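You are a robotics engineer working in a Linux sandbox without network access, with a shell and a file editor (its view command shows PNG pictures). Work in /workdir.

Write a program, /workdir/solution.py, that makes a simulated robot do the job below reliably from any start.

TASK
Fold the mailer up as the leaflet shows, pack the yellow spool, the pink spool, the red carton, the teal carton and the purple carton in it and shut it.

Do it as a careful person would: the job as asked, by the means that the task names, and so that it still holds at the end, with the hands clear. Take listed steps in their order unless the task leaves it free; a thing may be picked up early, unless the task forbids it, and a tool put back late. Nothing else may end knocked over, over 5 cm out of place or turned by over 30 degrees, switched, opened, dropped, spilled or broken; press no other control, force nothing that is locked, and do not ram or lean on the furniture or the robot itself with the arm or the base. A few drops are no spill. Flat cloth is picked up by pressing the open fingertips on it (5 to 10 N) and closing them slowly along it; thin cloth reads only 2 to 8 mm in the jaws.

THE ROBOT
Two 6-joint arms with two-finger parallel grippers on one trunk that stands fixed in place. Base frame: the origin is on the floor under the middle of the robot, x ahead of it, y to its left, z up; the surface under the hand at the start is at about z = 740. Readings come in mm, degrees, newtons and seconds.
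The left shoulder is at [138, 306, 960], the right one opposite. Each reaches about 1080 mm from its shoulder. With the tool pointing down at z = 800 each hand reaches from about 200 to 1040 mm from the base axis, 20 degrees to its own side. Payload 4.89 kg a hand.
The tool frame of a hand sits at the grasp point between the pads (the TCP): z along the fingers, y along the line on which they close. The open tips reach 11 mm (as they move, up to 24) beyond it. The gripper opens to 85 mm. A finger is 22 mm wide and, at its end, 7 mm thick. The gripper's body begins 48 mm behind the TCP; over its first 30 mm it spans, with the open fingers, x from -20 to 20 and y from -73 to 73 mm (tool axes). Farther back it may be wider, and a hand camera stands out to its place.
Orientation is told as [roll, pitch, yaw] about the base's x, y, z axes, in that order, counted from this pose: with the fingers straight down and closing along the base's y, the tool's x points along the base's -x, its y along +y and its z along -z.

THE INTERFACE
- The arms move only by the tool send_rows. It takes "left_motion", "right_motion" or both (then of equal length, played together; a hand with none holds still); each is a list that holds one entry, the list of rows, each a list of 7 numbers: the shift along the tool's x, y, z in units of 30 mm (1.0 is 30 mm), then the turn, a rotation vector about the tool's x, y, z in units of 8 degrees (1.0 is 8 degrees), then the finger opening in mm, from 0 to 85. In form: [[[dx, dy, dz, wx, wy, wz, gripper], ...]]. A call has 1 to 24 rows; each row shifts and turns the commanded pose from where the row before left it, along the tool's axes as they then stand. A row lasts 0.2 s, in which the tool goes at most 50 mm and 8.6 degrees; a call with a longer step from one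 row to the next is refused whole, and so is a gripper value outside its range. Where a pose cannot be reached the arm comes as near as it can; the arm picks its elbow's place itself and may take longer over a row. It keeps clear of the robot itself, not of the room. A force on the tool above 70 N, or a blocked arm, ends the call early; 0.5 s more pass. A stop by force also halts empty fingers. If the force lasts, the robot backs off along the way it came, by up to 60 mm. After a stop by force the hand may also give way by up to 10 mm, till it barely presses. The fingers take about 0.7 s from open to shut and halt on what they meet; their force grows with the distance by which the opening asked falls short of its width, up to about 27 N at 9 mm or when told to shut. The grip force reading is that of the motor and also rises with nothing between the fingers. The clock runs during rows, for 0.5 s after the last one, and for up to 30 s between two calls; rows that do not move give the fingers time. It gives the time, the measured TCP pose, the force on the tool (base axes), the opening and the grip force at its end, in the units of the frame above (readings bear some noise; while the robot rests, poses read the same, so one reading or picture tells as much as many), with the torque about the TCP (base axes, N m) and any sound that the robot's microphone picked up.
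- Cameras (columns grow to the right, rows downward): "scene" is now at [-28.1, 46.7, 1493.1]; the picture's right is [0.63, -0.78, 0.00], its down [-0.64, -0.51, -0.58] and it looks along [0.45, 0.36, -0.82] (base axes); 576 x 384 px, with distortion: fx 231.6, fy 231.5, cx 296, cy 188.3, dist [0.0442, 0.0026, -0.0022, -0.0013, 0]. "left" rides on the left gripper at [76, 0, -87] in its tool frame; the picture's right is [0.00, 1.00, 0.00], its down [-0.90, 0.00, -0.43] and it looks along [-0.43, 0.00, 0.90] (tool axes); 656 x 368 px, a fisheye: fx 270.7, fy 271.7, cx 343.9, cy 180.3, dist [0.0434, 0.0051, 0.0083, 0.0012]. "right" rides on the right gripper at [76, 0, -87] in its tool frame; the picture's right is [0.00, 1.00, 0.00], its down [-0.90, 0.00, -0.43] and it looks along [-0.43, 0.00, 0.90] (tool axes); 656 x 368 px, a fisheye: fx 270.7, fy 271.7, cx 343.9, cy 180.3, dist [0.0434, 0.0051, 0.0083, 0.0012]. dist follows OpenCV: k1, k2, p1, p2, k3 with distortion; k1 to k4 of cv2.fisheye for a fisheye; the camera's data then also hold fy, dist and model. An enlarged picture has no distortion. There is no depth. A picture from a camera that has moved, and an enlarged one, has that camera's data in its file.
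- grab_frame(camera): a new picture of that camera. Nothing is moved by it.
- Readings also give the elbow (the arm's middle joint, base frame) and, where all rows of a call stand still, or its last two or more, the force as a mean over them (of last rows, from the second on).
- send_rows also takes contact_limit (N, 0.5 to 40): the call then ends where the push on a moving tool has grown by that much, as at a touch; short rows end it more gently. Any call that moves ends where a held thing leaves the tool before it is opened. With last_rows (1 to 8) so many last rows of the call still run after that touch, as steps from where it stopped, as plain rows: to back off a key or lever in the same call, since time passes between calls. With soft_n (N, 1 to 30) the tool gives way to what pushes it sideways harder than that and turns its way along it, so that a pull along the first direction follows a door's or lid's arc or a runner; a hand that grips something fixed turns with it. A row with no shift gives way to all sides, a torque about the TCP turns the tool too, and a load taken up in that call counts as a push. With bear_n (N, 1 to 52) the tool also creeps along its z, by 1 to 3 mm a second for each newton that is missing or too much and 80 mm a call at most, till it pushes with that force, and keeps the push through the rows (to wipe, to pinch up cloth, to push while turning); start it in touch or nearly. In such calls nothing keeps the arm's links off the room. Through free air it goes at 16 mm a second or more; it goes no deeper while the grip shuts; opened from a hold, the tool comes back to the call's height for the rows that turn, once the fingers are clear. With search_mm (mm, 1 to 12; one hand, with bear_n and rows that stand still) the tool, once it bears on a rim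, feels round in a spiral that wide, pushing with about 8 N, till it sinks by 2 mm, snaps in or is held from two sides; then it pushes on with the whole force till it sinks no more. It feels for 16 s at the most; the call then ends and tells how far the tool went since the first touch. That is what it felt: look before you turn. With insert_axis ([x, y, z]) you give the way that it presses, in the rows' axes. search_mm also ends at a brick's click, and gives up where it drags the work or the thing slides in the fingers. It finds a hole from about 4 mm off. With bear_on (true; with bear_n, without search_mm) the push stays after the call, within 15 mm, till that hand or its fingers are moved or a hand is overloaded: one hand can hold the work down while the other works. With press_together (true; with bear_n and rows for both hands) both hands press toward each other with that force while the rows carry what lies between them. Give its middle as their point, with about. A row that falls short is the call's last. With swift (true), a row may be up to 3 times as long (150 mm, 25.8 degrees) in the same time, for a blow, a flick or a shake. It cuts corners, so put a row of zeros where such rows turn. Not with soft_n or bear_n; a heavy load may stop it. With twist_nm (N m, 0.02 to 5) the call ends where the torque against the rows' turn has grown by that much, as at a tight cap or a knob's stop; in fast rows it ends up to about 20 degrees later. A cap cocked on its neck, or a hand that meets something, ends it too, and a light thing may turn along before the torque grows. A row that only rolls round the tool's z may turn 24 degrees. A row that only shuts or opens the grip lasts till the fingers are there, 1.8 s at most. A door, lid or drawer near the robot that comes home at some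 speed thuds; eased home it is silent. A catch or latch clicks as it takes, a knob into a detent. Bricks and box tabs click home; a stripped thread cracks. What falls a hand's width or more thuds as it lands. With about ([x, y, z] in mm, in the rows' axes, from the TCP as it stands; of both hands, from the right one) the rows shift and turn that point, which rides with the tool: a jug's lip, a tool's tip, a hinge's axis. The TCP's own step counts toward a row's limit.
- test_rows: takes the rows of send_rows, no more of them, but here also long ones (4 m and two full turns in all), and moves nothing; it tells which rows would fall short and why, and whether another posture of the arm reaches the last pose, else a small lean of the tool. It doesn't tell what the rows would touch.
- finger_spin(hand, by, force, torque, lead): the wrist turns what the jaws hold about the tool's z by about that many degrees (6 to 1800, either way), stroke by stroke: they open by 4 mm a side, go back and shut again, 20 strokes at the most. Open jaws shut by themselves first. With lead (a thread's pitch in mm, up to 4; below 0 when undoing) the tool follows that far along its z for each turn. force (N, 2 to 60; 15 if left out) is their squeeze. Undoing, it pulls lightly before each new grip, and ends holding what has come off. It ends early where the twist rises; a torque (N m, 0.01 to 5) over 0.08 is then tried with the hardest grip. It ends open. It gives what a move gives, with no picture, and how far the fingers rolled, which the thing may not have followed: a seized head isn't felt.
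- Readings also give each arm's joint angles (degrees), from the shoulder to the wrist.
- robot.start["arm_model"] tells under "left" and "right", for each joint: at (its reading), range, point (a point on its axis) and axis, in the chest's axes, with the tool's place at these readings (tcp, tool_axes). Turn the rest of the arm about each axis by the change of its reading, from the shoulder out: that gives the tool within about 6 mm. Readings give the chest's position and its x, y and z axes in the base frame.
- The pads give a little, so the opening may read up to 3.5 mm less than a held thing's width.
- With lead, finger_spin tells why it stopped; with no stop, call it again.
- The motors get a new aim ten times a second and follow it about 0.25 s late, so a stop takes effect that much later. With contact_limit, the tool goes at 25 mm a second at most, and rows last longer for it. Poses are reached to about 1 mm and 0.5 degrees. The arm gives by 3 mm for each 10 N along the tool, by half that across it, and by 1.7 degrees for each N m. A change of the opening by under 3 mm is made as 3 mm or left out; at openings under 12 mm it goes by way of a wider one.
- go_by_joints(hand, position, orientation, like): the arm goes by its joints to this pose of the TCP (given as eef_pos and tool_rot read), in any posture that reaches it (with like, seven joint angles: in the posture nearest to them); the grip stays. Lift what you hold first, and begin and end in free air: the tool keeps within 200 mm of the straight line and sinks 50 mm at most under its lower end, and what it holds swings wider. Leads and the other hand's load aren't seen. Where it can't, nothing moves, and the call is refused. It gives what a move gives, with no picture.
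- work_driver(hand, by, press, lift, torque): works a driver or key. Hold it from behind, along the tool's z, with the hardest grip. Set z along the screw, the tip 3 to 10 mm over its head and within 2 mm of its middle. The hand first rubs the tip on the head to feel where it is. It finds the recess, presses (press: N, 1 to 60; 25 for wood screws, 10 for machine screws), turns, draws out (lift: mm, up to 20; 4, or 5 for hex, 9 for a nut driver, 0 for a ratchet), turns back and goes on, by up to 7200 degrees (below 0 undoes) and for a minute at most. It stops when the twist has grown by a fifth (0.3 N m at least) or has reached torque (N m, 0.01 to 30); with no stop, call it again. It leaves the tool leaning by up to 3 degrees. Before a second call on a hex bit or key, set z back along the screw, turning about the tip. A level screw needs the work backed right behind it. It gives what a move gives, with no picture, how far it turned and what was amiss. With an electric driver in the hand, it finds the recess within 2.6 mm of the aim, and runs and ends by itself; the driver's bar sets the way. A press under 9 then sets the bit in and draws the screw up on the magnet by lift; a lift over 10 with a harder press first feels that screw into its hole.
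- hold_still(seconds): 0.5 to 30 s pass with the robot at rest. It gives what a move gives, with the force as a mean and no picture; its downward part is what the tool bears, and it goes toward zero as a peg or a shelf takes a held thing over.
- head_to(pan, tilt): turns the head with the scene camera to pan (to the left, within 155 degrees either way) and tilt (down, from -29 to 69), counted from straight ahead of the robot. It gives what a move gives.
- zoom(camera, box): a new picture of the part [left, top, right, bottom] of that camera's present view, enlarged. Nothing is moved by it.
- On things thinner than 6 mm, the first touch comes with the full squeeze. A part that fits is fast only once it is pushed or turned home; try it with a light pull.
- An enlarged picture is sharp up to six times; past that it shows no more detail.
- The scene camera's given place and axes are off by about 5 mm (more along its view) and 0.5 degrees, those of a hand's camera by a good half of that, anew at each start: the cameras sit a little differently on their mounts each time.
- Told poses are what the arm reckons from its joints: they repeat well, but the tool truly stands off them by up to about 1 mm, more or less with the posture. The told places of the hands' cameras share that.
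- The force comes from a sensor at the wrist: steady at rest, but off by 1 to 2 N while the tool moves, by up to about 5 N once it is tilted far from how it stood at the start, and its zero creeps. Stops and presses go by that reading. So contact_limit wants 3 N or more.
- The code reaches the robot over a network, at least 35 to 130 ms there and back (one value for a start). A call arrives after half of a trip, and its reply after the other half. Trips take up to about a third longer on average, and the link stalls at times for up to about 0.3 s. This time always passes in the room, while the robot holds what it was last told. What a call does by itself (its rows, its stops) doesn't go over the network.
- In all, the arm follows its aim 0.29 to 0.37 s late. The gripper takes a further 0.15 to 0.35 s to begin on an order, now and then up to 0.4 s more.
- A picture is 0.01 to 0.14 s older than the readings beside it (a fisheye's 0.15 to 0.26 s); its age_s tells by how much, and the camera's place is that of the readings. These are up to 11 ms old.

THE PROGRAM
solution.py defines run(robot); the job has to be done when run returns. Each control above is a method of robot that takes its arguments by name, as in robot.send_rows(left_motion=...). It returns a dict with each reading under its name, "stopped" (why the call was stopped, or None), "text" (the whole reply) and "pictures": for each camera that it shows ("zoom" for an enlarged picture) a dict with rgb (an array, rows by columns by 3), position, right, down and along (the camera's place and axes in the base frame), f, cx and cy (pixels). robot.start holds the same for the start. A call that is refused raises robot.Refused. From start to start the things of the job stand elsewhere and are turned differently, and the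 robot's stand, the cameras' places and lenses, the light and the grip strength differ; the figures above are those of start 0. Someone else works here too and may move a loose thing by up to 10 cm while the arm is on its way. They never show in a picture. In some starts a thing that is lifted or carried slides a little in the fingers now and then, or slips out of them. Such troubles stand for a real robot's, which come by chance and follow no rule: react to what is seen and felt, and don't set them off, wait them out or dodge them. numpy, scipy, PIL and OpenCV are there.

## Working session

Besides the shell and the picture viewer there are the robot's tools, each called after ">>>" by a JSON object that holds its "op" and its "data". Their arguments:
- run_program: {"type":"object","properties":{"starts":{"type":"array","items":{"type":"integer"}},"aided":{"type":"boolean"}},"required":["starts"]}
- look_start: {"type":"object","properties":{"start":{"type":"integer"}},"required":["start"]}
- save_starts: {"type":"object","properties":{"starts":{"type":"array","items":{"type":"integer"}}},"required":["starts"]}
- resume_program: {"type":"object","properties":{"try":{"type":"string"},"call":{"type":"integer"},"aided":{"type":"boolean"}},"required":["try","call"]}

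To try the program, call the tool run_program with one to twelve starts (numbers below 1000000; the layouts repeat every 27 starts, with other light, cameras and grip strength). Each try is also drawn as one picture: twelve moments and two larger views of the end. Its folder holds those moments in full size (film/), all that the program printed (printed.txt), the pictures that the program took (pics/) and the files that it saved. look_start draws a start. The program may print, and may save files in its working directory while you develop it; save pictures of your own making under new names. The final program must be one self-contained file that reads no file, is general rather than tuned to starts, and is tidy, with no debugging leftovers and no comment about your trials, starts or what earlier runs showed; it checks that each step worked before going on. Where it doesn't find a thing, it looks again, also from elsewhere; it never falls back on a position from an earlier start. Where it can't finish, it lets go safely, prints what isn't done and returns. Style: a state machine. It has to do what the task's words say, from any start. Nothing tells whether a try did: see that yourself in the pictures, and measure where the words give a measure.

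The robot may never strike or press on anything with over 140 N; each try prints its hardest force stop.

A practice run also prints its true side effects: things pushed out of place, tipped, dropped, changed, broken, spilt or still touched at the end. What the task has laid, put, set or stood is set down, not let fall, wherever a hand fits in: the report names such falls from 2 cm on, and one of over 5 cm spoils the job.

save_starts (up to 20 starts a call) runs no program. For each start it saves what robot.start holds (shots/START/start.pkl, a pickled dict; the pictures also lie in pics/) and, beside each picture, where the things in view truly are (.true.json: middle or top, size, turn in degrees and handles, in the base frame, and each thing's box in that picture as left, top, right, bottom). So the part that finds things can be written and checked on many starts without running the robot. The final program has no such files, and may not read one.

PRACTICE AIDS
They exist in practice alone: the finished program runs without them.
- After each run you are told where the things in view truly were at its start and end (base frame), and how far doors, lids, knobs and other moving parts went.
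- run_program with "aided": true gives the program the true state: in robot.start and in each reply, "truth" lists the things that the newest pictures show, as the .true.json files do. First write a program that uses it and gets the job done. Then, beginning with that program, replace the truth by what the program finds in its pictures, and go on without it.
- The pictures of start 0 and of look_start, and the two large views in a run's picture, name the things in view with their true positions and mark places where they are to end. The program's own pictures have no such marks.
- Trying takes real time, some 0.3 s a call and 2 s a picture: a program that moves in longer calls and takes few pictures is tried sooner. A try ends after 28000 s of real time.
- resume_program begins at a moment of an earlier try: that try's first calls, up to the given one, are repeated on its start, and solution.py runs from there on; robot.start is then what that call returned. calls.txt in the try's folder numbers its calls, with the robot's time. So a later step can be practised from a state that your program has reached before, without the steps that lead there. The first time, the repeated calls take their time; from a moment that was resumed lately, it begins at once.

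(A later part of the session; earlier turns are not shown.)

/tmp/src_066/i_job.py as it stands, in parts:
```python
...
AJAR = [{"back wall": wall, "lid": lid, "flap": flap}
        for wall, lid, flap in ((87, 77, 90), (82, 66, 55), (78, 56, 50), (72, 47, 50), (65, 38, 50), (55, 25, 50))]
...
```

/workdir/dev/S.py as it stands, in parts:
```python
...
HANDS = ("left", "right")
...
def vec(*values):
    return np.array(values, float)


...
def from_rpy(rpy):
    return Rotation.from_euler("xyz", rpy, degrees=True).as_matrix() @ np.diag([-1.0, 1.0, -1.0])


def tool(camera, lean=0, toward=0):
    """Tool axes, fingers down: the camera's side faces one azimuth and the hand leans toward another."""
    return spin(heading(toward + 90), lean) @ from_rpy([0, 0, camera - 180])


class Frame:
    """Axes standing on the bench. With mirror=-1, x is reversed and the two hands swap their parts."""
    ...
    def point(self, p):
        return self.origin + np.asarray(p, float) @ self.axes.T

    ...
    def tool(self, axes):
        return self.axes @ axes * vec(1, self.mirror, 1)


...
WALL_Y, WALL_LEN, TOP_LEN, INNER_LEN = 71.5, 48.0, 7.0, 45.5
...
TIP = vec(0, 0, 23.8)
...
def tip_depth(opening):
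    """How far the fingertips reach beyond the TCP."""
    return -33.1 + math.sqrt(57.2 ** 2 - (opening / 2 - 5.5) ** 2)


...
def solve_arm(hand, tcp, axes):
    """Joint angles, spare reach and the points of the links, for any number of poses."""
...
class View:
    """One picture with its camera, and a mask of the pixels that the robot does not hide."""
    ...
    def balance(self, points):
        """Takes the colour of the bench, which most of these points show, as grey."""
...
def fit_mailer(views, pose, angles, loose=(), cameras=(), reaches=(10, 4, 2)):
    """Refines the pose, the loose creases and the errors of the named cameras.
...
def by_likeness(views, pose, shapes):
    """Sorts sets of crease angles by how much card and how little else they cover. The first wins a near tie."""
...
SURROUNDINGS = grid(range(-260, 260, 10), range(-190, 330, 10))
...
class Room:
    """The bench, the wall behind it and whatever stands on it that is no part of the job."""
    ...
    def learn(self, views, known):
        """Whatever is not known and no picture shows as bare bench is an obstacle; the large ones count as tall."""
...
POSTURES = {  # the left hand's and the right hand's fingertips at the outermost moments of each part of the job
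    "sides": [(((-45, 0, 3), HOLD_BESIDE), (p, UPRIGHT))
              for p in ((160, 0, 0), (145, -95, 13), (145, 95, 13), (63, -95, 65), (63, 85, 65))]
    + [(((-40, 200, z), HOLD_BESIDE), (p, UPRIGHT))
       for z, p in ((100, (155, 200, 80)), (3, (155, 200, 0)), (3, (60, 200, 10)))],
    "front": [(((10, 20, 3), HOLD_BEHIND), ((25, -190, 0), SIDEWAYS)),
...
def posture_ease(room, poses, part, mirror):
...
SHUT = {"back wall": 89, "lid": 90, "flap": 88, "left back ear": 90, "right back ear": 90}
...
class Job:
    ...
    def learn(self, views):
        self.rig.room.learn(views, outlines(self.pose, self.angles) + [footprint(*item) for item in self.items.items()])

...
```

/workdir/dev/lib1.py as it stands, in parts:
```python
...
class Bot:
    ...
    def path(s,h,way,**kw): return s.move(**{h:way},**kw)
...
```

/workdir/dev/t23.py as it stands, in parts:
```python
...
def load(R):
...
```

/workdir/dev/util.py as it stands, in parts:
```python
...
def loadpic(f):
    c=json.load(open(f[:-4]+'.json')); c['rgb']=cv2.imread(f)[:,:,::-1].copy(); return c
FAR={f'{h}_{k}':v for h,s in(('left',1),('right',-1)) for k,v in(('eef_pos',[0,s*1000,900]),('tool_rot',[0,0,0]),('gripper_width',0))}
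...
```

View /workdir/runs/066_start455/film.png

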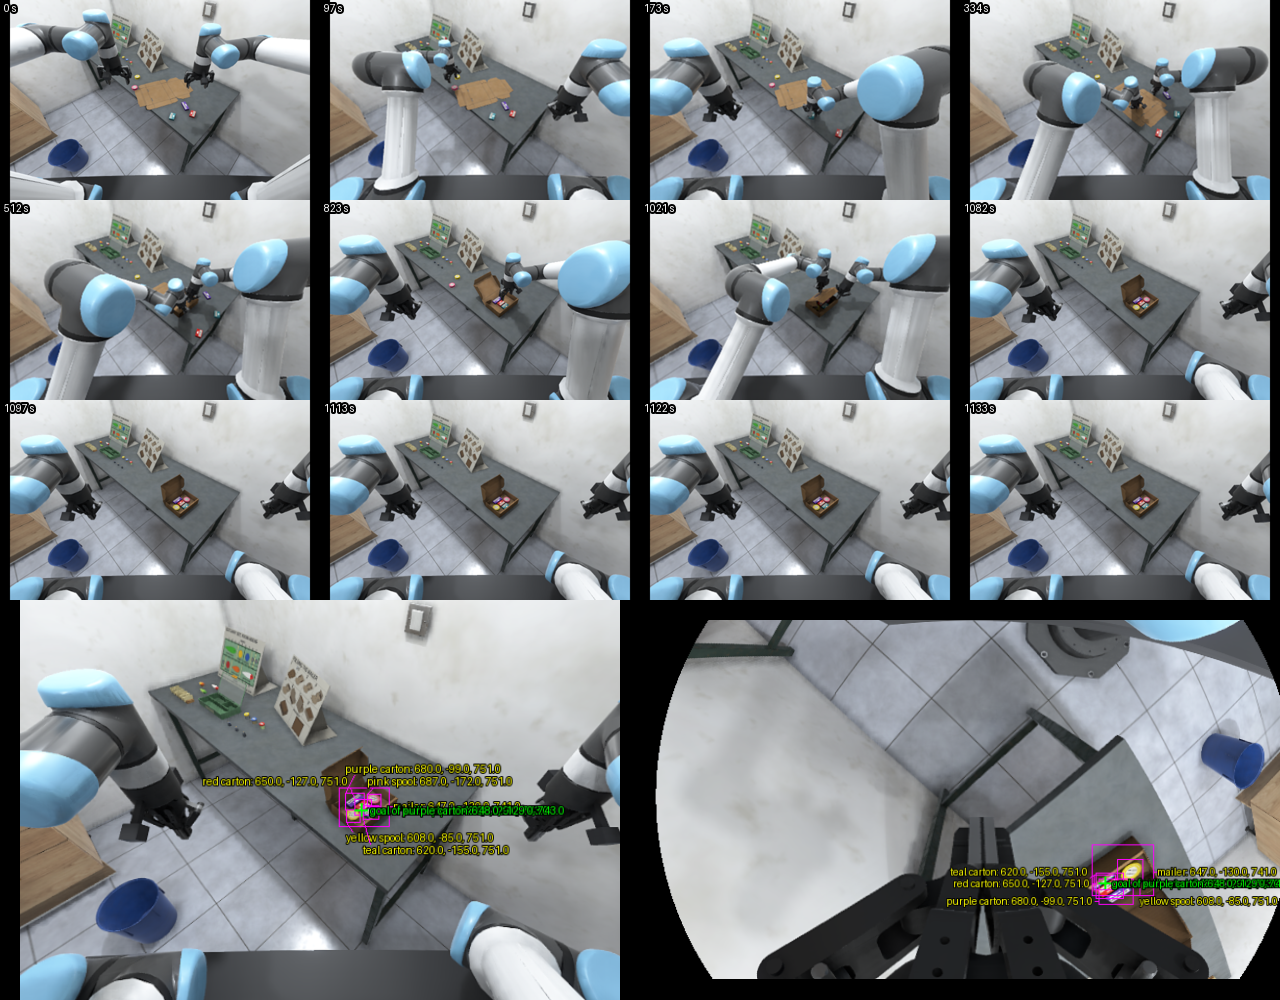

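```bash
cd /workdir && dev/cat; cat > /tmp/t1.py <<'E'
import sys; sys.path.insert(0,'/workdir/dev')
from S import *
import pickle
np.set_printoptions(suppress=True,precision=1,linewidth=200)
sn=pickle.load(open('/workdir/runs/066_start455/snaps.pkl','rb'))
print([(k,pickle.loads(v)[0],pickle.loads(v)[1]['pose'].round(0), ) for k,v in sn.items()])
name,d,err,aim,unl,parked,bench,depth,bare=pickle.loads(sn[542])
b=Frame(); b.__dict__.update(bench); room=Room(b,depth); room.bare=np.unpackbits(bare)[:room.bare.size].reshape(room.bare.shape)>0; room.learn([],[])
pose=d['pose']
for part in POSTURES: print(part,[posture_ease(room,pose[None],part,m) for m in (1,-1)])
def astride(lid, off=0):
        axes, opening = tool(0, 100.5 - lid, 90), 62
        back_fingertip = vec(-20, WALL_Y + 2, 39)
        middle = back_fingertip - axes[:, 1] * np.sign(axes[1, 1]) * opening / 2
        return middle + axes[:, 2] * (TIP[2] - tip_depth(opening) - off), axes, opening
f=Frame(pose,-1)
for a in ((58,75),(58,30),(70,75),(89,0)):
    t,ax,o=astride(*a); T=f.point(t); A=f.tool(ax)
    print(a,t,solve_arm('left',T-A@TIP,A)[:2])
for k in (555,558,571,587,603,606,620): print(k,pickle.loads(sn[k])[1]['angles'],pickle.loads(sn[k])[1]['outcomes'].__len__())
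E
python3 /tmp/t1.py; cat dev/log.py >/dev/null; grep -n "reach" runs/066_start455/log.txt | head -2 | cut -c1-500
```

```text
[(23, 'arrange', array([ 777.,   58., -159.])), (38, 'arrange', array([ 776.,   58., -159.])), (54, 'arrange', array([ 776.,   58., -159.])), (68, 'arrange', array([ 777.,   58., -159.])), (82, 'arrange', array([ 777.,   58., -159.])), (102, 'arrange', array([ 707.,   -6., -117.])), (119, 'arrange', array([652., -90., -69.])), (136, 'arrange', array([ 642., -124.,  -50.])), (153, 'arrange', array([ 641., -128.,  -48.])), (169, 'fold_side', array([ 641., -127.,  -48.])), (194, 'fold_side', array([ 643., -129.,  -48.])), (218, 'fold_ears', array([ 643., -128.,  -48.])), (242, 'fold_ears', array([ 644., -128.,  -48.])), (266, 'fold_front', array([ 644., -129.,  -48.])), (304, 'crease_wing', array([ 646., -130.,  -48.])), (329, 'crease_wing', array([ 647., -130.,  -49.])), (354, 'crease_flap', array([ 647., -130.,  -49.])), (379, 'fold_back', array([ 650., -128.,  -48.])), (396, 'pack_item', array([ 651., -127.,  -48.])), (413, 'pack_item', array([ 650., -129.,  -48.])), (429, 'pack_item', array([ 650., -128.,  -48.])), (440, 'arrange', array([ 650., -128.,  -48.])), (457, 'pack_item', array([ 651., -129.,  -48.])), (475, 'arrange', array([ 650., -128.,  -48.])), (491, 'pack_item', array([ 651., -129.,  -48.])), (521, 'pack_item', array([ 650., -129.,  -48.])), (542, 'shut_lid', array([ 651., -129.,  -48.])), (555, 'arrange', array([ 651., -128.,  -48.])), (558, 'shut_lid', array([ 650., -128.,  -48.])), (571, 'arrange', array([ 650., -128.,  -48.])), (574, 'shut_lid', array([ 651., -128.,  -47.])), (587, 'arrange', array([ 650., -128.,  -48.])), (590, 'shut_lid', array([ 648., -130.,  -48.])), (603, 'arrange', array([ 649., -129.,  -48.])), (606, 'shut_lid',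 array([ 648., -130.,  -48.])), (620, 'arrange', array([700., -92., -54.])), (629, 'arrange', array([701., -94., -55.])), (638, 'arrange', array([700., -93., -54.])), (646, 'arrange', array([700., -93., -54.])), (655, 'arrange', array([700., -94., -55.])), (664, 'arrange', array([701., -94., -55.]))]
sides [array([11.]), array([19.1])]
front [array([19.6]), array([-4.7])]
flap [array([-45.6]), array([27.4])]
back [array([-5.6]), array([67.7])]
lid [array([-41.8]), array([5.4])]
(58, 75) [-20.   97.5 111. ] (array([ 16.4,  71.1,  19.9,  65.4,  54.9, -39.9]), np.float64(12.323496909849496))
(58, 30) [-20.   67.1  77.9] (array([ 18.1,  68.2,  30.9,  74.6,  54.2, -38. ]), np.float64(29.552753386781433))
(70, 75) [-20.   82.  114.4] (array([ 19.8,  62.4,  34.5,  81.3,  63.4, -31.9]), np.float64(36.60331026333563))
(89, 0) [-20.   42.   39.6] (array([ 27.4,  58.3,  52. , 106.2,  79.3, -21.1]), np.float64(82.44009839554303))
555 {'right side': 90, 'right front ear': 90, 'right back ear': 94, 'left side': 90, 'left front ear': 90, 'left back ear': 94, 'front wall': 90, 'wall top': 92, 'inner wall': 87, 'right wing': 92, 'left wing': 92, 'flap': 48, 'back wall': 39, 'lid': 2} 8
558 {'right side': 90, 'right front ear': 90, 'right back ear': 94, 'left side': 90, 'left front ear': 90, 'left back ear': 94, 'front wall': 90, 'wall top': 92, 'inner wall': 87, 'right wing': 92, 'left wing': 92, 'flap': 50, 'back wall': 65, 'lid': 38} 0
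571 {'right side': 90, 'right front ear': 90, 'right back ear': 94, 'left side': 90, 'left front ear': 90, 'left back ear': 94, 'front wall': 90, 'wall top': 92, 'inner wall': 87, 'right wing': 92, 'left wing': 92, 'flap': 50, 'back wall': 65, 'lid': 38} 8
587 {'right side': 90, 'right front ear': 90, 'right back ear': 94, 'left side': 90, 'left front ear': 90, 'left back ear': 94, 'front wall': 90, 'wall top': 92, 'inner wall': 87, 'right wing': 92, 'left wing': 92, 'flap': 50, 'back wall': 65, 'lid': 38} 8
603 {'right side': 90, 'right front ear': 90, 'right back ear': 94, 'left side': 90, 'left front ear': 90, 'left back ear': 94, 'front wall': 90, 'wall top': 92, 'inner wall': 87, 'right wing': 92, 'left wing': 92, 'flap': 50, 'back wall': 65, 'lid': 38} 8
606 {'right side': 90, 'right front ear': 90, 'right back ear': 94, 'left side': 90, 'left front ear': 90, 'left back ear': 94, 'front wall': 90, 'wall top': 92, 'inner wall': 87, 'right wing': 92, 'left wing': 92, 'flap': 50, 'back wall': 65, 'lid': 38} 0
620 {'right side': 90, 'right front ear': 90, 'right back ear': 94, 'left side': 90, 'left front ear': 90, 'left back ear': 94, 'front wall': 90, 'wall top': 92, 'inner wall': 87, 'right wing': 92, 'left wing': 92, 'flap': 50, 'back wall': 65, 'lid': 38} 0
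508:  553 973.1 tuck_flap:1460 l[ 18.6 102.2 113.7] F[-0.5  0.   0.6] w61.9 |  left hand out of reach, approached as far as the arm can: row 8 (row 8 3 at its end (1 is at the shoulder); short by 2.0 mm and 8.0 degrees) 
509:!! FAILED shut_lid a pose was out of reach
```

```bash
cd /workdir && cat src/d_fit.py; sed -n 1,80p src/e_find.py; ls runs/066_start432/pics | tail -14; ls dev
```

```text
# ---------------------------------------------------------------- fitting the mailer to pictures

RIMS = {name: rim(name, 5) for name in PANELS}


def place_panels(pose, angles):
    frame = Frame(pose)
    return {name: (frame.axes @ turn, frame.point(shift)) for name, (turn, shift) in panel_frames(angles).items()}


def draw_panel(view, image, name, turn, shift):
    corners = np.array([(*p, 0) for p in PANELS[name][3]], float)
    outline = np.concatenate([np.linspace(a, b, 5)[:-1] for a, b in zip(corners, np.roll(corners, -1, 0))])
    for height in (0, THICK / 2, THICK):
        pixels = view.project((outline + Z * height) @ turn.T + shift)
        cv2.fillPoly(image, [np.round(pixels * 8).astype(np.int32)], 1, shift=3)


def facing_rim(view, name, turn, shift):
    """The rim of the panel's face toward the camera: flat points, pixels, outward normals, pixels per mm."""
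    points, along = RIMS[name]
    upper = (view.placement()[0] - shift) @ turn[:, 2] > THICK / 2
    points = points + Z * THICK * upper
    placed = points @ turn.T + shift
    pixels = view.project(placed)
    tangent = view.project(placed + along @ turn.T) - pixels
    normal = tangent[:, ::-1] * (1, -1) / (np.linalg.norm(tangent, axis=1, keepdims=True) + 1e-9)
    scale = view.lens["f"] / np.linalg.norm(placed - view.placement()[0], axis=1)
    return points, pixels, normal * (-1 if upper else 1), scale


def match_outline(view, pose, angles, reach):
    """Pairs points on the model's outline with the card's edge in the picture, up to reach mm away."""
    panels, colours, shape = place_panels(pose, angles), view.colours(), silhouette(view, pose, angles)
    matches, expected = [], 0
    for name, placing in panels.items():
        points, pixels, normal, scale = facing_rim(view, name, *placing)
        step = np.maximum(scale * 0.5, 0.55)[:, None]
        offsets = np.arange(-2 * reach - 5, 2 * reach + 6) * step
        line = pixels[:, None] + normal[:, None] * offsets[..., None]
        mid, near = 2 * reach + 5, min(2 * reach + 4, 9)
        usable = ((view.sample(shape, line[:, mid + near:]) < 0.1).all(1)
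                  & view.seen(line[:, mid - near:mid + near + 1]).all(1))
        expected += usable.sum()
        profile = view.sample(colours, line)
        warmth, brown = profile[..., 0] - profile[..., 2], brownness(profile)
        drop = warmth[:, 2:-6] + warmth[:, 3:-5] - warmth[:, 5:-3] - warmth[:, 6:-2]
        fair = is_card(profile[:, :-8]) & (brown[:, 8:] < 0.8 * brown[:, :-8]) & view.seen(line[:, 8:])
        rows, best = np.arange(len(points)), (drop * fair)[:, 1:-1].argmax(1) + 1
        a, b, c = (drop[rows, best + i] for i in (-1, 0, 1))
        good = usable & fair[rows, best] & (b > 0.08) & (b >= a) & (b >= c)
        offset = (best + 4 - mid + 0.5 * (a - c) / np.minimum(a - 2 * b + c, -1e-6))[:, None] * step
        if good.any():
            matches.append((view, name, points[good], (pixels + normal * offset)[good],
                            (normal / np.maximum(scale, 0.7)[:, None])[good]))
    return matches, expected


def misfit(matches, pose, angles):
    panels = place_panels(pose, angles)
    return np.concatenate([dot(view.project(points @ panels[name][0].T + panels[name][1]) - found, normal)
                           for view, name, points, found, normal in matches])


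def fit_mailer(views, pose, angles, loose=(), cameras=(), reaches=(10, 4, 2)):
    """Refines the pose, the loose creases and the errors of the named cameras.

    Returns the pose, the angles and the share of the outline in view that lies on an edge of card.
    """
    errors = views[0].errors
    values = np.concatenate([pose, [angles[name] for name in loose], *(errors[c] for c in cameras)])
    spread = np.concatenate([[30, 30, 10], [6] * len(loose), *([3, 3, 3, 0.3, 0.3, 0.3] for _ in cameras)])
    prior = np.concatenate([values[:3 + len(loose)], np.zeros(6 * len(cameras))])

    def unpack(v):
        for camera, error in zip(cameras, v[3 + len(loose):].reshape(-1, 6)):
            errors[camera] = error
        return v[:3], {**angles, **dict(zip(loose, v[3:]))}

    for reach in reaches:
        found = [match_outline(view, *unpack(values), reach) for view in views]
        matches = [m for some, _ in found for m in some]
        if sum(len(m[2]) for m in matches) < 15:
            return pose, angles, 0.0
        for _ in range(4):
            r = misfit(matches, *unpack(values))
            nudges = np.diag(spread * 0.01)
            slope = np.stack([misfit(matches, *unpack(values + n)) - r for n in nudges], 1) / (spread * 0.01)
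            weight = 0.5 / (1 + (r / (0.25 * reach)) ** 2)
            normal = slope.T @ (slope * weight[:, None]) + np.diag(spread ** -2.0)
            values = values - np.linalg.solve(normal, slope.T @ (weight * r) + (values - prior) / spread ** 2)
    pose, angles = unpack(values)
    on_edge = abs(misfit(matches, pose, angles)) < 0.75 * reaches[-1]
    return pose, angles, on_edge.sum() / sum(count for _, count in found)


def silhouette(view, pose, angles):
    shape = np.zeros(view.clear.shape, np.uint8)
    for name, placing in place_panels(pose, angles).items():
        draw_panel(view, shape, name, *placing)
    return shape.astype(np.float32)


def mask_walls(view, pose, angles, point):
    """Counts the card that stands between the camera and a point as hiding the view."""
    cover = np.zeros_like(view.clear)
    for name, (turn, shift) in place_panels(pose, angles).items():
        if np.prod(([view.placement()[0], point] - shift) @ turn[:, 2]) < 0:
            draw_panel(view, cover, name, turn, shift)
    view.clear[(cover > 0) & is_card(view.colours())] = 0


def by_likeness(views, pose, shapes):
    """Sorts sets of crease angles by how much card and how little else they cover. The first wins a near tie."""
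    scores = np.zeros(len(shapes))
    for view in views * (len(shapes) > 1):
        votes = np.where(is_card(view.colours()), 1, -1) * view.clear
        area = (np.linalg.norm(view.placement()[0] - Frame(pose).origin) / view.lens["f"]) ** 2
        scores += [(silhouette(view, pose, angles) * votes).sum() * area for angles in shapes]
    scores[0] += 150 * len(views)
    return [shapes[index] for index in np.argsort(-scores)]


# ---------------------------------------------------------------- finding things

MAP_CELL = 4
MAP = grid(np.arange(100, 1300, MAP_CELL), np.arange(-900, 1000, MAP_CELL), BENCH_Z)
SURROUNDINGS = grid(range(-260, 260, 10), range(-190, 330, 10))
SQUARE = grid(range(-70, 71), range(-70, 71))
ITEM_HEIGHT = 17
ITEMS = {  # length, width, range of hue
    "yellow spool": (50, 50, (42, 70)),
    "pink spool": (50, 50, (-40, -7)),
    "red carton": (52, 36, (-7, 17)),
    "teal carton": (52, 36, (160, 205)),
    "purple carton": (75, 32, (245, 295)),
}


def stamp(shapes, cell, radius):
    """Draws outlines, given in mm around the middle, into a square image."""
    n = int(radius / cell)
    image = np.zeros((2 * n + 1, 2 * n + 1), np.float32)
    for outline in shapes:
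        cv2.fillPoly(image, [np.round((outline[:, :2] / cell + n) * 8).astype(np.int32)], 1, shift=3)
    return image


def correlate(image, kernel):
    return cv2.filter2D(image.astype(np.float32), -1, kernel, borderType=cv2.BORDER_CONSTANT)


def best_place(total):
    index = np.unravel_index(total.argmax(), total.shape)
    return total[index], index


def outlines(pose, angles):
    """The corners of each panel, in the base frame."""
    return [np.array([(*p, THICK / 2) for p in PANELS[name][3]]) @ turn.T + shift
            for name, (turn, shift) in place_panels(pose, angles).items()]


def search_mailer(view, angles, near, yaws):
    """Looks for the mailer all over the map. Returns its pose and how well that fits, up to 1."""
    pixels, eye = view.project(MAP), view.placement()[0]
    score = np.where(is_card(view.sample(view.colours(), pixels)), 1, -1) * view.seen(pixels)
    guesses = []
    for yaw in yaws:
        cast = [eye + (corners - eye) * (eye[2] - BENCH_Z) / (eye[2] - corners[:, 2:]) - (*near[:2], 0)
                for corners in outlines((*near[:2], yaw), angles)]
        total, index = best_place(correlate(score, stamp(cast, MAP_CELL, 400)))
        guesses.append((total, vec(*MAP[index][:2], yaw)))
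    guesses.sort(key=lambda guess: -guess[0])
    best = guesses[0][1]
    fits = []
    for guess in [best] + [pose for _, pose in guesses if abs(wrap(pose[2] - best[2])) > 150][:1]:
        view.balance(Frame(guess).point(SURROUNDINGS))
        fits.append(fit_mailer([view], guess, angles, reaches=(14, 8, 5)))
    pose, _, share = max(fits, key=lambda fit: fit[2])
    return pose, share


def item_outline(name, yaw):
    length, width, _ = ITEMS[name]
    if length == width:
        return np.array([heading(a) * length / 2 for a in range(0, 360, 20)])
    corners = vec([1, 1, 0], [-1, 1, 0], [-1, -1, 0], [1, -1, 0]) * (length / 2, width / 2, 0) @ spin(Z, yaw).T
    return np.concatenate(np.linspace(corners, np.roll(corners, -1, 0), 4, endpoint=False, axis=1))


def has_hue(colours, name, tint=0.11):
    hue, saturation, value = np.moveaxis(cv2.cvtColor(colours, cv2.COLOR_RGB2HSV), -1, 0)
    low, high = ITEMS[name][2]
    return ((hue - low) % 360 < high - low) & (saturation > 0.12) & (saturation * value > tint)


def filled_out(mask):
    """The convex hulls of a mask's larger parts, which take in the labels on a thing."""
    hulls = np.zeros(mask.shape, np.uint8)
    joined = ndimage.binary_closing(ndimage.binary_opening(mask, np.ones((3, 3))), np.ones((3, 3)), iterations=8)
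478_left.json
478_left.png
481_zoom.json
481_zoom.png
482_left.json
482_left.png
483_right.json
483_right.png
504_zoom.json
504_zoom.png
505_left.json
505_left.png
506_right.json
506_right.png
S.py
S_old.py
build
cache
cam.py
cat
drop.py
drop2.py
e1.py
e10.py
e11.py
e12.py
e13.py
e14.py
e15.py
e16.py
e17.py
e18.py
e19.py
e2.py
e20.py
e21.py
e22.py
e23.py
e24.py
e25.py
e3.py
e4.py
e5.py
e6.py
e7.py
e8.py
e9.py
ed.py
ends
fallen.py
fl
front.py
kin.py
lay.py
lg
lib0.py
lib1.py
lid.py
lint.py
log.py
m.png
m1.png
m2.png
mk
mock.py
mont.py
o1
o2
o3
o4
ov.py
ov_left_0.png
ov_left_1.png
ov_left_2.png
ov_right_0.png
ov_right_1.png
ov_right_2.png
ov_scene_0.png
ov_scene_1.png
ov_scene_2.png
p1.py
pack.py
pic
pr
prim.py
prim2.py
r_.py
res
shove.py
sm
t1.py
t10.py
t11.py
t12.py
t13.py
t2.py
t20.py
t21.py
t22.py
t23.py
t24.py
t3.py
t4.py
t5.py
t6.py
t7.py
t8.py
t9.py
top.py
util.py
x1.py
```

```bash
cd /workdir && cat src/c_view.py | sed -n 1,50p; cat dev/util.py | head -40; cat dev/lid.py | head -40; cat dev/pic
```

```text
# ---------------------------------------------------------------- pictures

class View:
    """One picture with its camera, and a mask of the pixels that the robot does not hide."""

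    def __init__(self, picture, camera, mount, readings, errors):
        self.camera, self.mount, self.errors, self.lens = camera, mount, errors, picture
        self.rgb = np.asarray(picture["rgb"], np.float32)
        self.told_position = np.array(picture["position"], float)
        self.told_axes = np.array([picture[k] for k in ("right", "down", "along")], float)
        self.white = np.ones(3)
        self.clear = np.ones(self.rgb.shape[:2], np.uint8)
        for hand in HANDS:
            self.hide(hand, readings)

    def placement(self):
        error = self.errors[self.camera]
        turn = spin(self.mount @ error[3:], 1)
        return self.told_position + self.mount @ error[:3], self.told_axes @ turn.T

    def project(self, points):
        position, axes = self.placement()
        x, y, z = np.moveaxis((points - position) @ axes.T, -1, 0)
        lens, k = self.lens, self.lens.get("dist")
        if lens.get("model") == "fisheye":
            r = np.hypot(x, y) + 1e-9
            t = np.minimum(np.arctan2(r, z), 1.5)
            scale = t * np.polyval([*k[::-1], 1], t * t) / r
            u, v = x * scale, y * scale
        else:
            u, v = np.clip(np.stack([x, y]) / np.maximum(z, 1e-3), -3, 3)
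            if k is not None:
                r2 = u * u + v * v
                scale = 1 + r2 * (k[0] + r2 * (k[1] + r2 * k[4]))
                u, v = (u * scale + 2 * k[2] * u * v + k[3] * (r2 + 2 * u * u),
                        v * scale + 2 * k[3] * u * v + k[2] * (r2 + 2 * v * v))
        return np.stack([u * lens["f"] + lens["cx"], v * lens.get("fy", lens["f"]) + lens["cy"]], -1)

    def hide(self, hand, readings):
        tcp, axes = vec(*readings[f"{hand}_eef_pos"]), from_rpy(readings[f"{hand}_tool_rot"])
        opening = float(np.clip(readings[f"{hand}_gripper_width"], 0, 85))
        balls = arm_balls(hand, tcp, axes, opening)[2]
        if hand == self.camera:
            balls = balls[:11]
            centre = (round(self.lens["cx"]), round(self.lens["cy"]))
            self.clear &= cv2.circle(np.zeros_like(self.clear), centre, round(self.lens["f"] * 1.15), 1, -1)
        position, looking = self.placement()
        ring = np.linspace(0, 2 * np.pi, 12, endpoint=False)[:, None]
import json,pickle,numpy as np,cv2
def loadpic(f):
    c=json.load(open(f[:-4]+'.json')); c['rgb']=cv2.imread(f)[:,:,::-1].copy(); return c
FAR={f'{h}_{k}':v for h,s in(('left',1),('right',-1)) for k,v in(('eef_pos',[0,s*1000,900]),('tool_rot',[0,0,0]),('gripper_width',0))}
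def handview(f,h,err,g=0):
    import S
    c=loadpic(f); A=np.array([c['right'],c['down'],c['along']])
    k=np.array([[0,1,0],[-.9027,0,-.4304],[-.4304,0,.9027]]); R=A.T@k
    u,_,vt=np.linalg.svd(R); R=u@vt
    rd=dict(FAR); rd[h+'_eef_pos']=np.array(c['position'])-R@[76,0,-87]; rd[h+'_tool_rot']=S.Rotation.from_matrix(R@np.diag([-1,1,-1.])).as_euler('xyz',degrees=True); rd[h+'_gripper_width']=g
    return S.View(c,h,R,rd,err)
def startviews(k):
    import S
    s=pickle.load(open(f'/workdir/shots/{k}/start.pkl','rb')); err={c:np.zeros(6) for c in('scene','left','right')}
    sc=s['pictures']['scene']; out={'scene':S.View(sc,'scene',np.array([sc[a] for a in('right','down','along')]).T,s,err)}
    for h in S.HANDS: out[h]=S.View(s['pictures'][h],h,S.from_rpy(s[h+'_tool_rot']),s,err)
    return out,s
def survey(k):
    import S,os
    from lay import layout
    f=f'/workdir/dev/cache/{k}.pkl'
    if os.path.exists(f): return pickle.load(open(f,'rb'))
    vs,s=startviews(k); v=vs['scene']; T=layout(k); m=T['mailer']; p=S.vec(*m['centre'][:2],m['yaw'])
    v.balance(S.MAP); p0=S.search_mailer(v,{},(600,0),range(-180,180,5))[0]; v.errors['scene'][:3]=v.mount.T@[*(p-p0)[:2],0]
    for w in vs.values(): w.balance(S.Frame(p).point(S.grid(range(-260,260,10),range(-170,330,10))))
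    room=S.Room(*S.find_bench(v,p)); items={n:S.vec(*T[n]['centre'][:2],T[n]['yaw']) for n in S.ITEMS}
    room.learn(list(vs.values()),S.outlines(p,{})+[S.footprint(*i) for i in items.items()])
    room.learn([],[S.vec(*q[:2],0)+np.array([S.heading(a)*130 for a in range(0,360,20)]) for q in items.values() if q[0]<600])
    os.makedirs('/workdir/dev/cache',exist_ok=True); pickle.dump((room,p,items),open(f,'wb')); return room,p,items
XH,XO=[0,38,42,62,66,104,108],[11,11,13,13,20,20,54]
def lidtip(bw,l,lean,s):
    "tip (y,z) of shut fingers leaning back that touch the lid's outer face with their narrow side"
    c=chain([(48,bw),(134,l)])[49:]; n,t=V(cos(lean),-sin(lean)),V(sin(lean),cos(lean))
    th=bw+l
    t0=c[int(s)]@t if th>90-lean else c[-1]@t-(134-s)
    c=c[int(s):] if th>90-lean else c[c@t>=t0]
    q=n*(c@n+np.interp(c@t-t0,XH,XO)).max()+t*t0
    return V(0,71.5+q[0],q[1])
#!/usr/bin/env python3
# pic RUN START CALL... : files of the pictures taken at or after these calls
import sys,glob,os
R=f'/workdir/runs/{sys.argv[1]}_start{sys.argv[2]}/'
calls=[l.split() for l in open(R+'calls.txt')]
pics=sorted((f for f in glob.glob(R+'pics/*.png') if not os.path.basename(f).startswith('000')),key=lambda f:int(os.path.basename(f).split('_')[0]))
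idx=[int(c[0]) for c in calls if c[-1] in('zoom','grab_frame','head_to')][-len(pics):]
for c in sys.argv[3:]: print(next(p for i,p in zip(idx,pics) if i>=int(c)))
```

```bash
cd /workdir && cat > dev/e26.py <<'E'
import sys,glob,os,pickle
from S import *
from util import *
np.set_printoptions(suppress=True,precision=1,linewidth=200)
def trio(files,err,whites,pose,g=(0,0)):
    rd=dict(FAR); vs=[]
    for f in files:
        for h in HANDS:
            if f.endswith(h+'.png'):
                c=loadpic(f); A=np.array([c['right'],c['down'],c['along']])
                k=np.array([[0,1,0],[-.9027,0,-.4304],[-.4304,0,.9027]]); R=A.T@k; u,_,vt=np.linalg.svd(R); R=u@vt
                rd[h+'_eef_pos']=np.array(c['position'])-R@[76,0,-87]; rd[h+'_tool_rot']=Rotation.from_matrix(R@np.diag([-1,1,-1.])).as_euler('xyz',degrees=True); rd[h+'_gripper_width']=g[h=='right']
    sc=loadpic(sorted(glob.glob(os.path.dirname(files[0])+'/*_scene.png'))[-1]); mount=np.array([sc[k] for k in('right','down','along')]).T
    for f in files:
        cam=f[:-4].split('_')[-1]
        if cam in HANDS: v=View(loadpic(f),cam,from_rpy(rd[cam+'_tool_rot']),rd,err)
        else: v=View(loadpic(f),'scene',mount,rd,err)
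        for _ in range(2): v.balance(Frame(pose).point(SURROUNDINGS))
        vs.append(v)
    return vs
if __name__=='__main__':
  for R in sorted(glob.glob('/workdir/runs/06[46]_start*')):
    sn=pickle.load(open(R+'/snaps.pkl','rb')); name,d,err,*_=pickle.loads(sn[max(sn)])
    pics=sorted(glob.glob(R+'/pics/*.png'),key=lambda f:int(os.path.basename(f).split('_')[0]))
    i=max(j for j,f in enumerate(pics) if 'zoom' in f); files=pics[i:i+3]
    vs=trio(files,err,None,d['pose'],(62,0))
    ang={**d['angles'],**SHUT}
    out=[]
    for start in (ang,{**ang,'back wall':87,'lid':83}):
        p,a,share=fit_mailer(vs,d['pose'],start,loose=list(start)); out.append((round(a['back wall'],1),round(a['lid'],1),round(a['back wall']+a['lid'],1),round(share,2)))
    sh=[{**ang,'back wall':88,'lid':l} for l in (91,87,83,79)]
    print(R[-12:],len(vs),*[tuple(map(float,o)) for o in out],[s['lid'] for s in by_likeness(vs,p,sh)])
E
cd dev && python3 e26.py
```

```text
064_start311 3 (96.3, 78.6, 175.0, 0.68) (92.8, 79.6, 172.4, 0.65) [91, 87, 83, 79]
064_start408 3 (84.8, 92.6, 177.3, 0.77) (85.7, 89.3, 174.9, 0.7) [91, 87, 83, 79]
064_start409 3 (84.6, 94.2, 178.8, 0.7) (84.7, 90.0, 174.6, 0.64) [91, 87, 83, 79]
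064_start410 3 (84.1, 90.3, 174.4, 0.82) (83.8, 89.4, 173.2, 0.77) [91, 87, 83, 79]
064_start411 3 (84.1, 94.5, 178.6, 0.76) (83.8, 90.8, 174.6, 0.68) [91, 87, 83, 79]
064_start414 3 (85.0, 92.5, 177.5, 0.68) (85.1, 90.0, 175.1, 0.64) [91, 87, 83, 79]
064_start415 3 (83.7, 94.4, 178.1, 0.8) (83.8, 90.1, 174.0, 0.73) [91, 87, 83, 79]
064_start416 3 (84.6, 94.0, 178.7, 0.74) (84.7, 90.1, 174.8, 0.64) [91, 87, 83, 79]
064_start418 3 (83.6, 94.2, 177.8, 0.78) (84.0, 90.3, 174.3, 0.77) [91, 87, 83, 79]
064_start421 3 (84.8, 92.9, 177.6, 0.68) (84.8, 89.9, 174.7, 0.63) [91, 87, 83, 79]
064_start423 3 (85.0, 90.1, 175.1, 0.8) (85.0, 89.6, 174.6, 0.83) [91, 87, 83, 79]
064_start425 3 (85.2, 89.5, 174.7, 0.69) (85.3, 88.7, 173.9, 0.67) [91, 87, 83, 79]
066_start432 3 (84.6, 84.2, 168.7, 0.82) (83.2, 85.2, 168.4, 0.82) [83, 91, 87, 79]
066_start433 3 (84.3, 94.3, 178.6, 0.71) (85.0, 89.8, 174.8, 0.65) [91, 87, 83, 79]
066_start434 3 (85.8, 89.6, 175.4, 0.78) (85.8, 88.9, 174.7, 0.77) [91, 87, 83, 79]
066_start439 3 (85.2, 92.3, 177.5, 0.74) (85.4, 89.5, 174.9, 0.68) [91, 87, 83, 79]
066_start440 3 (86.6, 87.6, 174.2, 0.76) (86.6, 87.5, 174.2, 0.77) [91, 87, 83, 79]
066_start444 3 (86.0, 89.4, 175.4, 0.77) (85.1, 88.9, 174.0, 0.7) [91, 87, 83, 79]
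066_start446 3 (85.9, 89.6, 175.5, 0.76) (85.5, 88.9, 174.4, 0.71) [91, 87, 83, 79]
066_start447 3 (85.2, 89.4, 174.6, 0.81) (85.0, 89.5, 174.4, 0.81) [91, 87, 83, 79]
066_start451 3 (85.5, 88.2, 173.7, 0.84) (85.7, 88.0, 173.6, 0.79) [91, 87, 83, 79]
066_start454 3 (84.2, 90.2, 174.5, 0.84) (84.5, 89.0, 173.5, 0.82) [91, 87, 83, 79]
066_start455 2 (88.5, 88.7, 177.2, 0.19) (90.4, 85.8, 176.2, 0.19) [91, 87, 83, 79]
066_start458 3 (84.0, 94.3, 178.3, 0.74) (84.5, 90.0, 174.4, 0.69) [91, 87, 83, 79]
```

```bash
cd /workdir/dev && cat > e27.py <<'E'
from e26 import *
import subprocess
R='/workdir/runs/066_start455'
sn=pickle.load(open(R+'/snaps.pkl','rb')); name,d,err,*_=pickle.loads(sn[606])
pics=sorted(glob.glob(R+'/pics/*.png'),key=lambda f:int(os.path.basename(f).split('_')[0]))
for call in (556,560,576,592,604,608,616,621):
    f=subprocess.check_output(['./pic','066','455',str(call)]).decode().strip(); i=pics.index(f)
    files=[f]+[g for g in pics[i+1:i+3] if 'left' in g or 'right' in g]
    vs=trio(files,err,None,d['pose'],(84,0) if call in(556,604) else (0,0))
    sh=[{**d['angles'],**a} for a in AJAR+[{'back wall':39,'lid':2,'flap':48},{'back wall':65,'lid':25}]]
    print(call,[os.path.basename(f) for f in files])
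    for s in by_likeness(vs,d['pose'],sh)[:4]:
        p,a,share=fit_mailer(vs,d['pose'],s,loose=list(s)); print('   ',s['back wall'],s['lid'],'->',p,np.array([a[k] for k in('back wall','lid','flap','left wing','right wing')]),round(share,2))
E
python3 e27.py
```

```text
556 ['604_zoom.png', '605_left.png', '606_right.png']
    65 38 -> [ 650.4 -128.1  -47.5] [65.3 34.9 51.4 95.6 89.1] 0.73
    65 25 -> [ 650.4 -128.1  -47.5] [65.9 33.8 52.6 94.9 88.4] 0.72
    55 25 -> [ 650.1 -128.2  -47.2] [61.8 39.1 47.8 93.3 90.1] 0.68
    72 47 -> [ 650.2 -128.1  -47.4] [65.3 34.5 49.5 95.3 87.3] 0.72
560 ['608_zoom.png', '609_left.png', '610_right.png']
    55 25 -> [ 650.5 -127.6  -47.9] [48.2 24.7 48.5 93.1 91.6] 0.76
    65 25 -> [ 650.4 -127.6  -48. ] [52.  25.5 50.  92.  92. ] 0.45
    39 2 -> [ 650.  -128.2  -47.7] [48.6  4.9 48.  92.1 92.1] 0.53
    65 38 -> [ 650.3 -127.6  -47.9] [51.9 40.8 50.  92.  92. ] 0.45
576 ['624_zoom.png', '625_left.png', '626_right.png']
    55 25 -> [ 650.6 -127.6  -47.6] [49.8 26.2 48.6 93.1 91.3] 0.75
    65 25 -> [ 650.5 -127.5  -47.6] [58.8 34.2 50.  92.  92. ] 0.39
    65 38 -> [ 650.4 -127.6  -47.6] [52.2 38.5 50.  92.  92. ] 0.41
    39 2 -> [ 650.1 -128.2  -47.2] [50.1  5.5 48.  92.1 92. ] 0.51
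592 ['641_zoom.png', '642_left.png', '643_right.png']
    55 25 -> [ 648.8 -129.1  -47.9] [50.  27.6 48.8 93.  90.9] 0.75
    65 25 -> [ 648.8 -129.   -47.9] [50.  28.4 50.  92.1 91. ] 0.57
    65 38 -> [ 648.8 -129.1  -47.8] [49.6 28.6 51.  93.2 91.4] 0.7
    39 2 -> [ 648.7 -129.1  -47.9] [51.2 24.5 48.  92.2 89.2] 0.62
604 ['653_zoom.png', '654_left.png', '655_right.png']
    65 38 -> [ 647.5 -129.8  -47.8] [60.7 41.1 45.  95.3 89.2] 0.75
    65 25 -> [ 647.7 -129.8  -47.8] [64.5 35.6 52.1 93.9 89.3] 0.73
    72 47 -> [ 647.4 -129.9  -47.6] [61.2 39.4 47.  95.  85. ] 0.75
    55 25 -> [ 647.4 -129.7  -47.7] [60.7 39.8 46.4 93.1 89.9] 0.61
608 ['657_zoom.png', '658_left.png', '659_right.png']
    55 25 -> [ 648.4 -129.2  -48. ] [50.4 28.1 49.3 93.1 91.1] 0.73
    65 25 -> [ 648.4 -129.1  -48.1] [50.5 28.8 50.  91.9 91.1] 0.53
    65 38 -> [ 648.4 -129.1  -48. ] [55.1 44.2 50.  92.  92. ] 0.4
    39 2 -> [ 648.4 -129.2  -48. ] [51.3 26.1 48.1 92.3 90.3] 0.62
616 ['665_scene.png']
    55 25 -> [ 650.  -128.8  -48. ] [53.2 22.8 53.1 92.3 91. ] 0.89
    65 25 -> [ 649.8 -128.6  -48. ] [55.2 20.3 53.8 92.2 91.7] 0.88
    65 38 -> [ 650.  -128.8  -48.1] [52.1 24.6 51.6 92.3 91. ] 0.89
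    39 2 -> [ 649.8 -128.8  -48. ] [55.3 19.9 54.6 92.2 91.7] 0.88
621 ['670_zoom.png']
    55 25 -> [ 648.4 -129.6  -48. ] [49.9 28.6 49.1 92.7 91.5] 0.71
    65 25 -> [ 646.1 -129.5  -48. ] [54.  26.1 50.  91.7 91.5] 0.39
    65 38 -> [ 646.5 -130.1  -47.9] [49.8 34.1 50.  91.7 92.9] 0.44
    39 2 -> [ 646.6 -130.4  -47.9] [51.4  8.4 48.  92.2 91.9] 0.47
```

```bash
cd /workdir && dev/lg 066 434 | grep -n -B16 -A22 "in the way" | cut -c1-170 | head -60; dev/lg 066 455 | sed -n '341,376p' | cut -c1-170
```

```text
14-## arrange call 21 t 69.3 cpu 43
15-## put_aside teal carton call 23 t 69.3 cpu 44
16-## pick teal carton call 23 t 69.3 cpu 50
17- 24 91.7 park:1610 l[88.2 -426.4 289.1] F[0.5 0.7 0.] w0.0 | 
18- 25 95.0 pick:1809 r[241.1 -67.4 78.2] F[-0.3 0.6 0.3] w74.8 | 
19- fit teal carton right [452. -67. 92.] 0.7 
20- 27 97.5 pick:1812 r[239.2 -67.5 22.7] F[0.6 -0.7 0.1] w74.8 | 
21- fit teal carton right [452. -66. 92.] 0.81 
22- 29 98.8 take:1821 r[238.9 -68. 22.8] F[0.3 -0.1 -0.3] w74.8 | 
23- 30 100.5 take:1824 r[238.6 -68.4 -1.2] F[0.1 -0.5 -0.2] w74.8 | 
24- 31 102.8 take:1826 r[238.6 -68.4 -1.1] F[0.3 -0.7 0.1] w51.6 | 
25- 32 103.8 take:1833 r[238.9 -68.2 10.1] F[0.3 -0.4 -1.] w51.6 | 
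26- items teal[452. -66. 92.]
27- 33 108.7 carry:1856 r[318.1 -30. 10.9] F[0.4 -0.3 -0.1] w51.6 | 
28- 34 109.6 set_down:1863 r[318. -29.9 10.9] F[0.1 0.1 0.] w51.6 | 
29- 35 110.6 set_down:1864 r[318. -29.9 10.8] F[-0.3 0.1 0.] w51.6 | stopped in row 2 (right hand): the force on the tool changed by as muc 
30:!! FAILED put_aside something is in the way of the teal carton
31:!! FAILED arrange something is in the way of the teal carton
32- 36 112.7 carry:1856 r[238.8 -68.2 10.7] F[-0.1 -0. 0.3] w51.6 | 
33- 37 113.7 set_down:1863 r[238.9 -68.1 10.7] F[0.1 0.2 -0.2] w51.6 | 
34- 38 114.8 set_down:1864 r[238.7 -67.9 9.8] F[0.2 -0.1 -1.] w51.6 | stopped in row 3 (right hand): the force on the tool changed by as muc 
35- 39 116.9 set_down:1870 r[238.5 -67.9 10.1] F[0.1 0.2 -0.8] w58.9 | 
36- 40 118.8 set_down:1872 r[239.1 -68.2 86.] F[0.4 -0.1 -1.1] w58.9 | 
37- 41 120.9 let_go:1621 l[88.4 -426.3 299.4] F[0.3 0. -0.4] w0.0 | 
38- 42 123.5 let_go:1621 r[238.4 -67.6 99.4] F[0.4 -0.3 -1.] w80.7 | 
39-## arrange call 42 t 123.5 cpu 54
40-## put_aside teal carton call 44 t 123.5 cpu 56
41-## pick teal carton call 44 t 123.5 cpu 61
42- 45 132.4 pick:1809 r[238.6 -67.5 78.] F[-0.3 -0.4 -0.9] w74.0 | 
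43- fit teal carton right [465. -64. 92.] 0.78 
44- 47 134.7 pick:1812 r[227.9 -60.3 22.] F[0.5 0.6 1.] w74.0 | 
45- fit teal carton right [465. -64. 92.] 0.8 
46- 49 136.1 take:1821 r[228. -60.3 22.] F[0.7 0.9 1.] w74.0 | 
47- 50 137.9 take:1824 r[227.6 -60.2 -1.7] F[0.7 0. 0.1] w74.0 | 
48- 51 140.4 take:1826 r[227.6 -60.2 -1.6] F[0.2 -0.1 0.5] w51.6 | 
49- 52 141.3 take:1833 r[228. -60.3 9.8] F[0.7 0.5 -0.1] w51.6 | 
50- items teal[465. -64. 92.]
51- 53 146.2 carry:1856 r[317.8 -29. 10.7] F[0. -0.1 0.3] w51.6 | 
52- 54 147.1 set_down:1863 r[317.8 -29. 10.7] F[0.2 0.1 -0.3] w51.6 | 
53- 55 148.4 set_down:1864 r[317.7 -28.9 -1.6] F[0.5 0.7 0.4] w51.6 | 
## pack_item call 457 t 791.2 cpu 128
## pick teal carton call 457 t 791.2 cpu 128
 458 796.1 pick:1809 r[47.2 -119.6 78.9] F[-0.8 0.6 -0.1] w74.5 | 
 fit teal carton right [592.8 -242.5 144.] 0.56 
 460 798.6 pick:1812 r[45.8 -118.8 22.9] F[0.4 -1.3 -0.2] w74.5 | 
 fit teal carton right [593.8 -242.5 144.] 0.8 
 462 800.1 take:1821 r[46.7 -118.3 22.6] F[-0.1 -1.2 -0.3] w74.5 | 
 463 801.8 take:1824 r[46.6 -118. -1.] F[0.1 -0.3 0.] w74.5 | 
 464 804.4 take:1826 r[46.7 -117.9 -0.8] F[0.3 -0.8 2.9] w51.7 | 
 465 805.4 take:1833 r[46.5 -118.4 10.5] F[0.3 -0.9 -0.8] w51.7 | 
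 items teal[593.8 -242.5 144.]
 466 807.7 carry:1856 r[-0. -33.9 57.6] F[-0.1 -0.6 0.1] w51.7 | 
 469 809.5 set_down:1863 r[0.6 -33.7 57.5] F[0.1 0.1 0.1] w51.7 | 
 470 812.9 set_down:1864 r[0.1 -34.2 2.1] F[0.1 0. 0.4] w51.7 | stopped in row 12 (right hand): the force on the tool changed by as mu 
 471 815.1 set_down:1870 r[0.1 -34.2 2.1] F[0.1 -0.3 0.1] w59.5 | 
 472 817.1 set_down:1872 r[0.2 -34.2 85.] F[0.1 -0.2 -0.9] w59.5 | 
 fit teal carton right [623.8 -152.3 132.] 0.14 
!! FAILED pack_item the teal carton is not in its place
 474 819.7 let_go:1621 l[-539.6 40.3 300.] F[-0.3 -0.2 -0.7] w0.0 | 
 475 822.5 let_go:1621 r[-0. -34.4 99.7] F[0.1 -0.1 -0.5] w81.6 | 
## arrange call 475 t 822.5 cpu 129
## search_item teal carton call 477 t 822.5 cpu 130
## recover teal carton call 480 t 822.5 cpu 131
 481 826.8 park:1610 l[-539.9 41. 290.1] F[-0.9 0.2 0.7] w0.0 | 
 482 831.6 look_over:1733 r[27.4 -21. 109.2] F[-0.3 -0.6 -0.4] w85.3 | 
 484 837.2 look_over:1733 r[-17.8 -71.9 109.3] F[0.3 0.6 -0.5] w85.3 | 
 486 841.1 look_over:1733 r[-39.8 -30.5 109.4] F[0.4 -0.2 0.9] w85.3 | 
 fallen teal carton [623.7 -152.7 752.4] -48 0 truth None
## check_contents call 487 t 841.1 cpu 133
 488 847.5 look_over:1733 r[1. 4.4 178.] F[-0. 0.1 0.2] w0.0 | 
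 fit purple carton right [686.1 -95.8 128.] 0.0 
 fit purple carton scene [685.1 -97.8 132.] 0.74 
 fit red carton right [653. -124.9 128.] 0.71 
 fit teal carton right [623.9 -152.7 132.] 0.81 
## pack_item call 491 t 847.5 cpu 136
## put_aside yellow spool call 491 t 847.5 cpu 136
```

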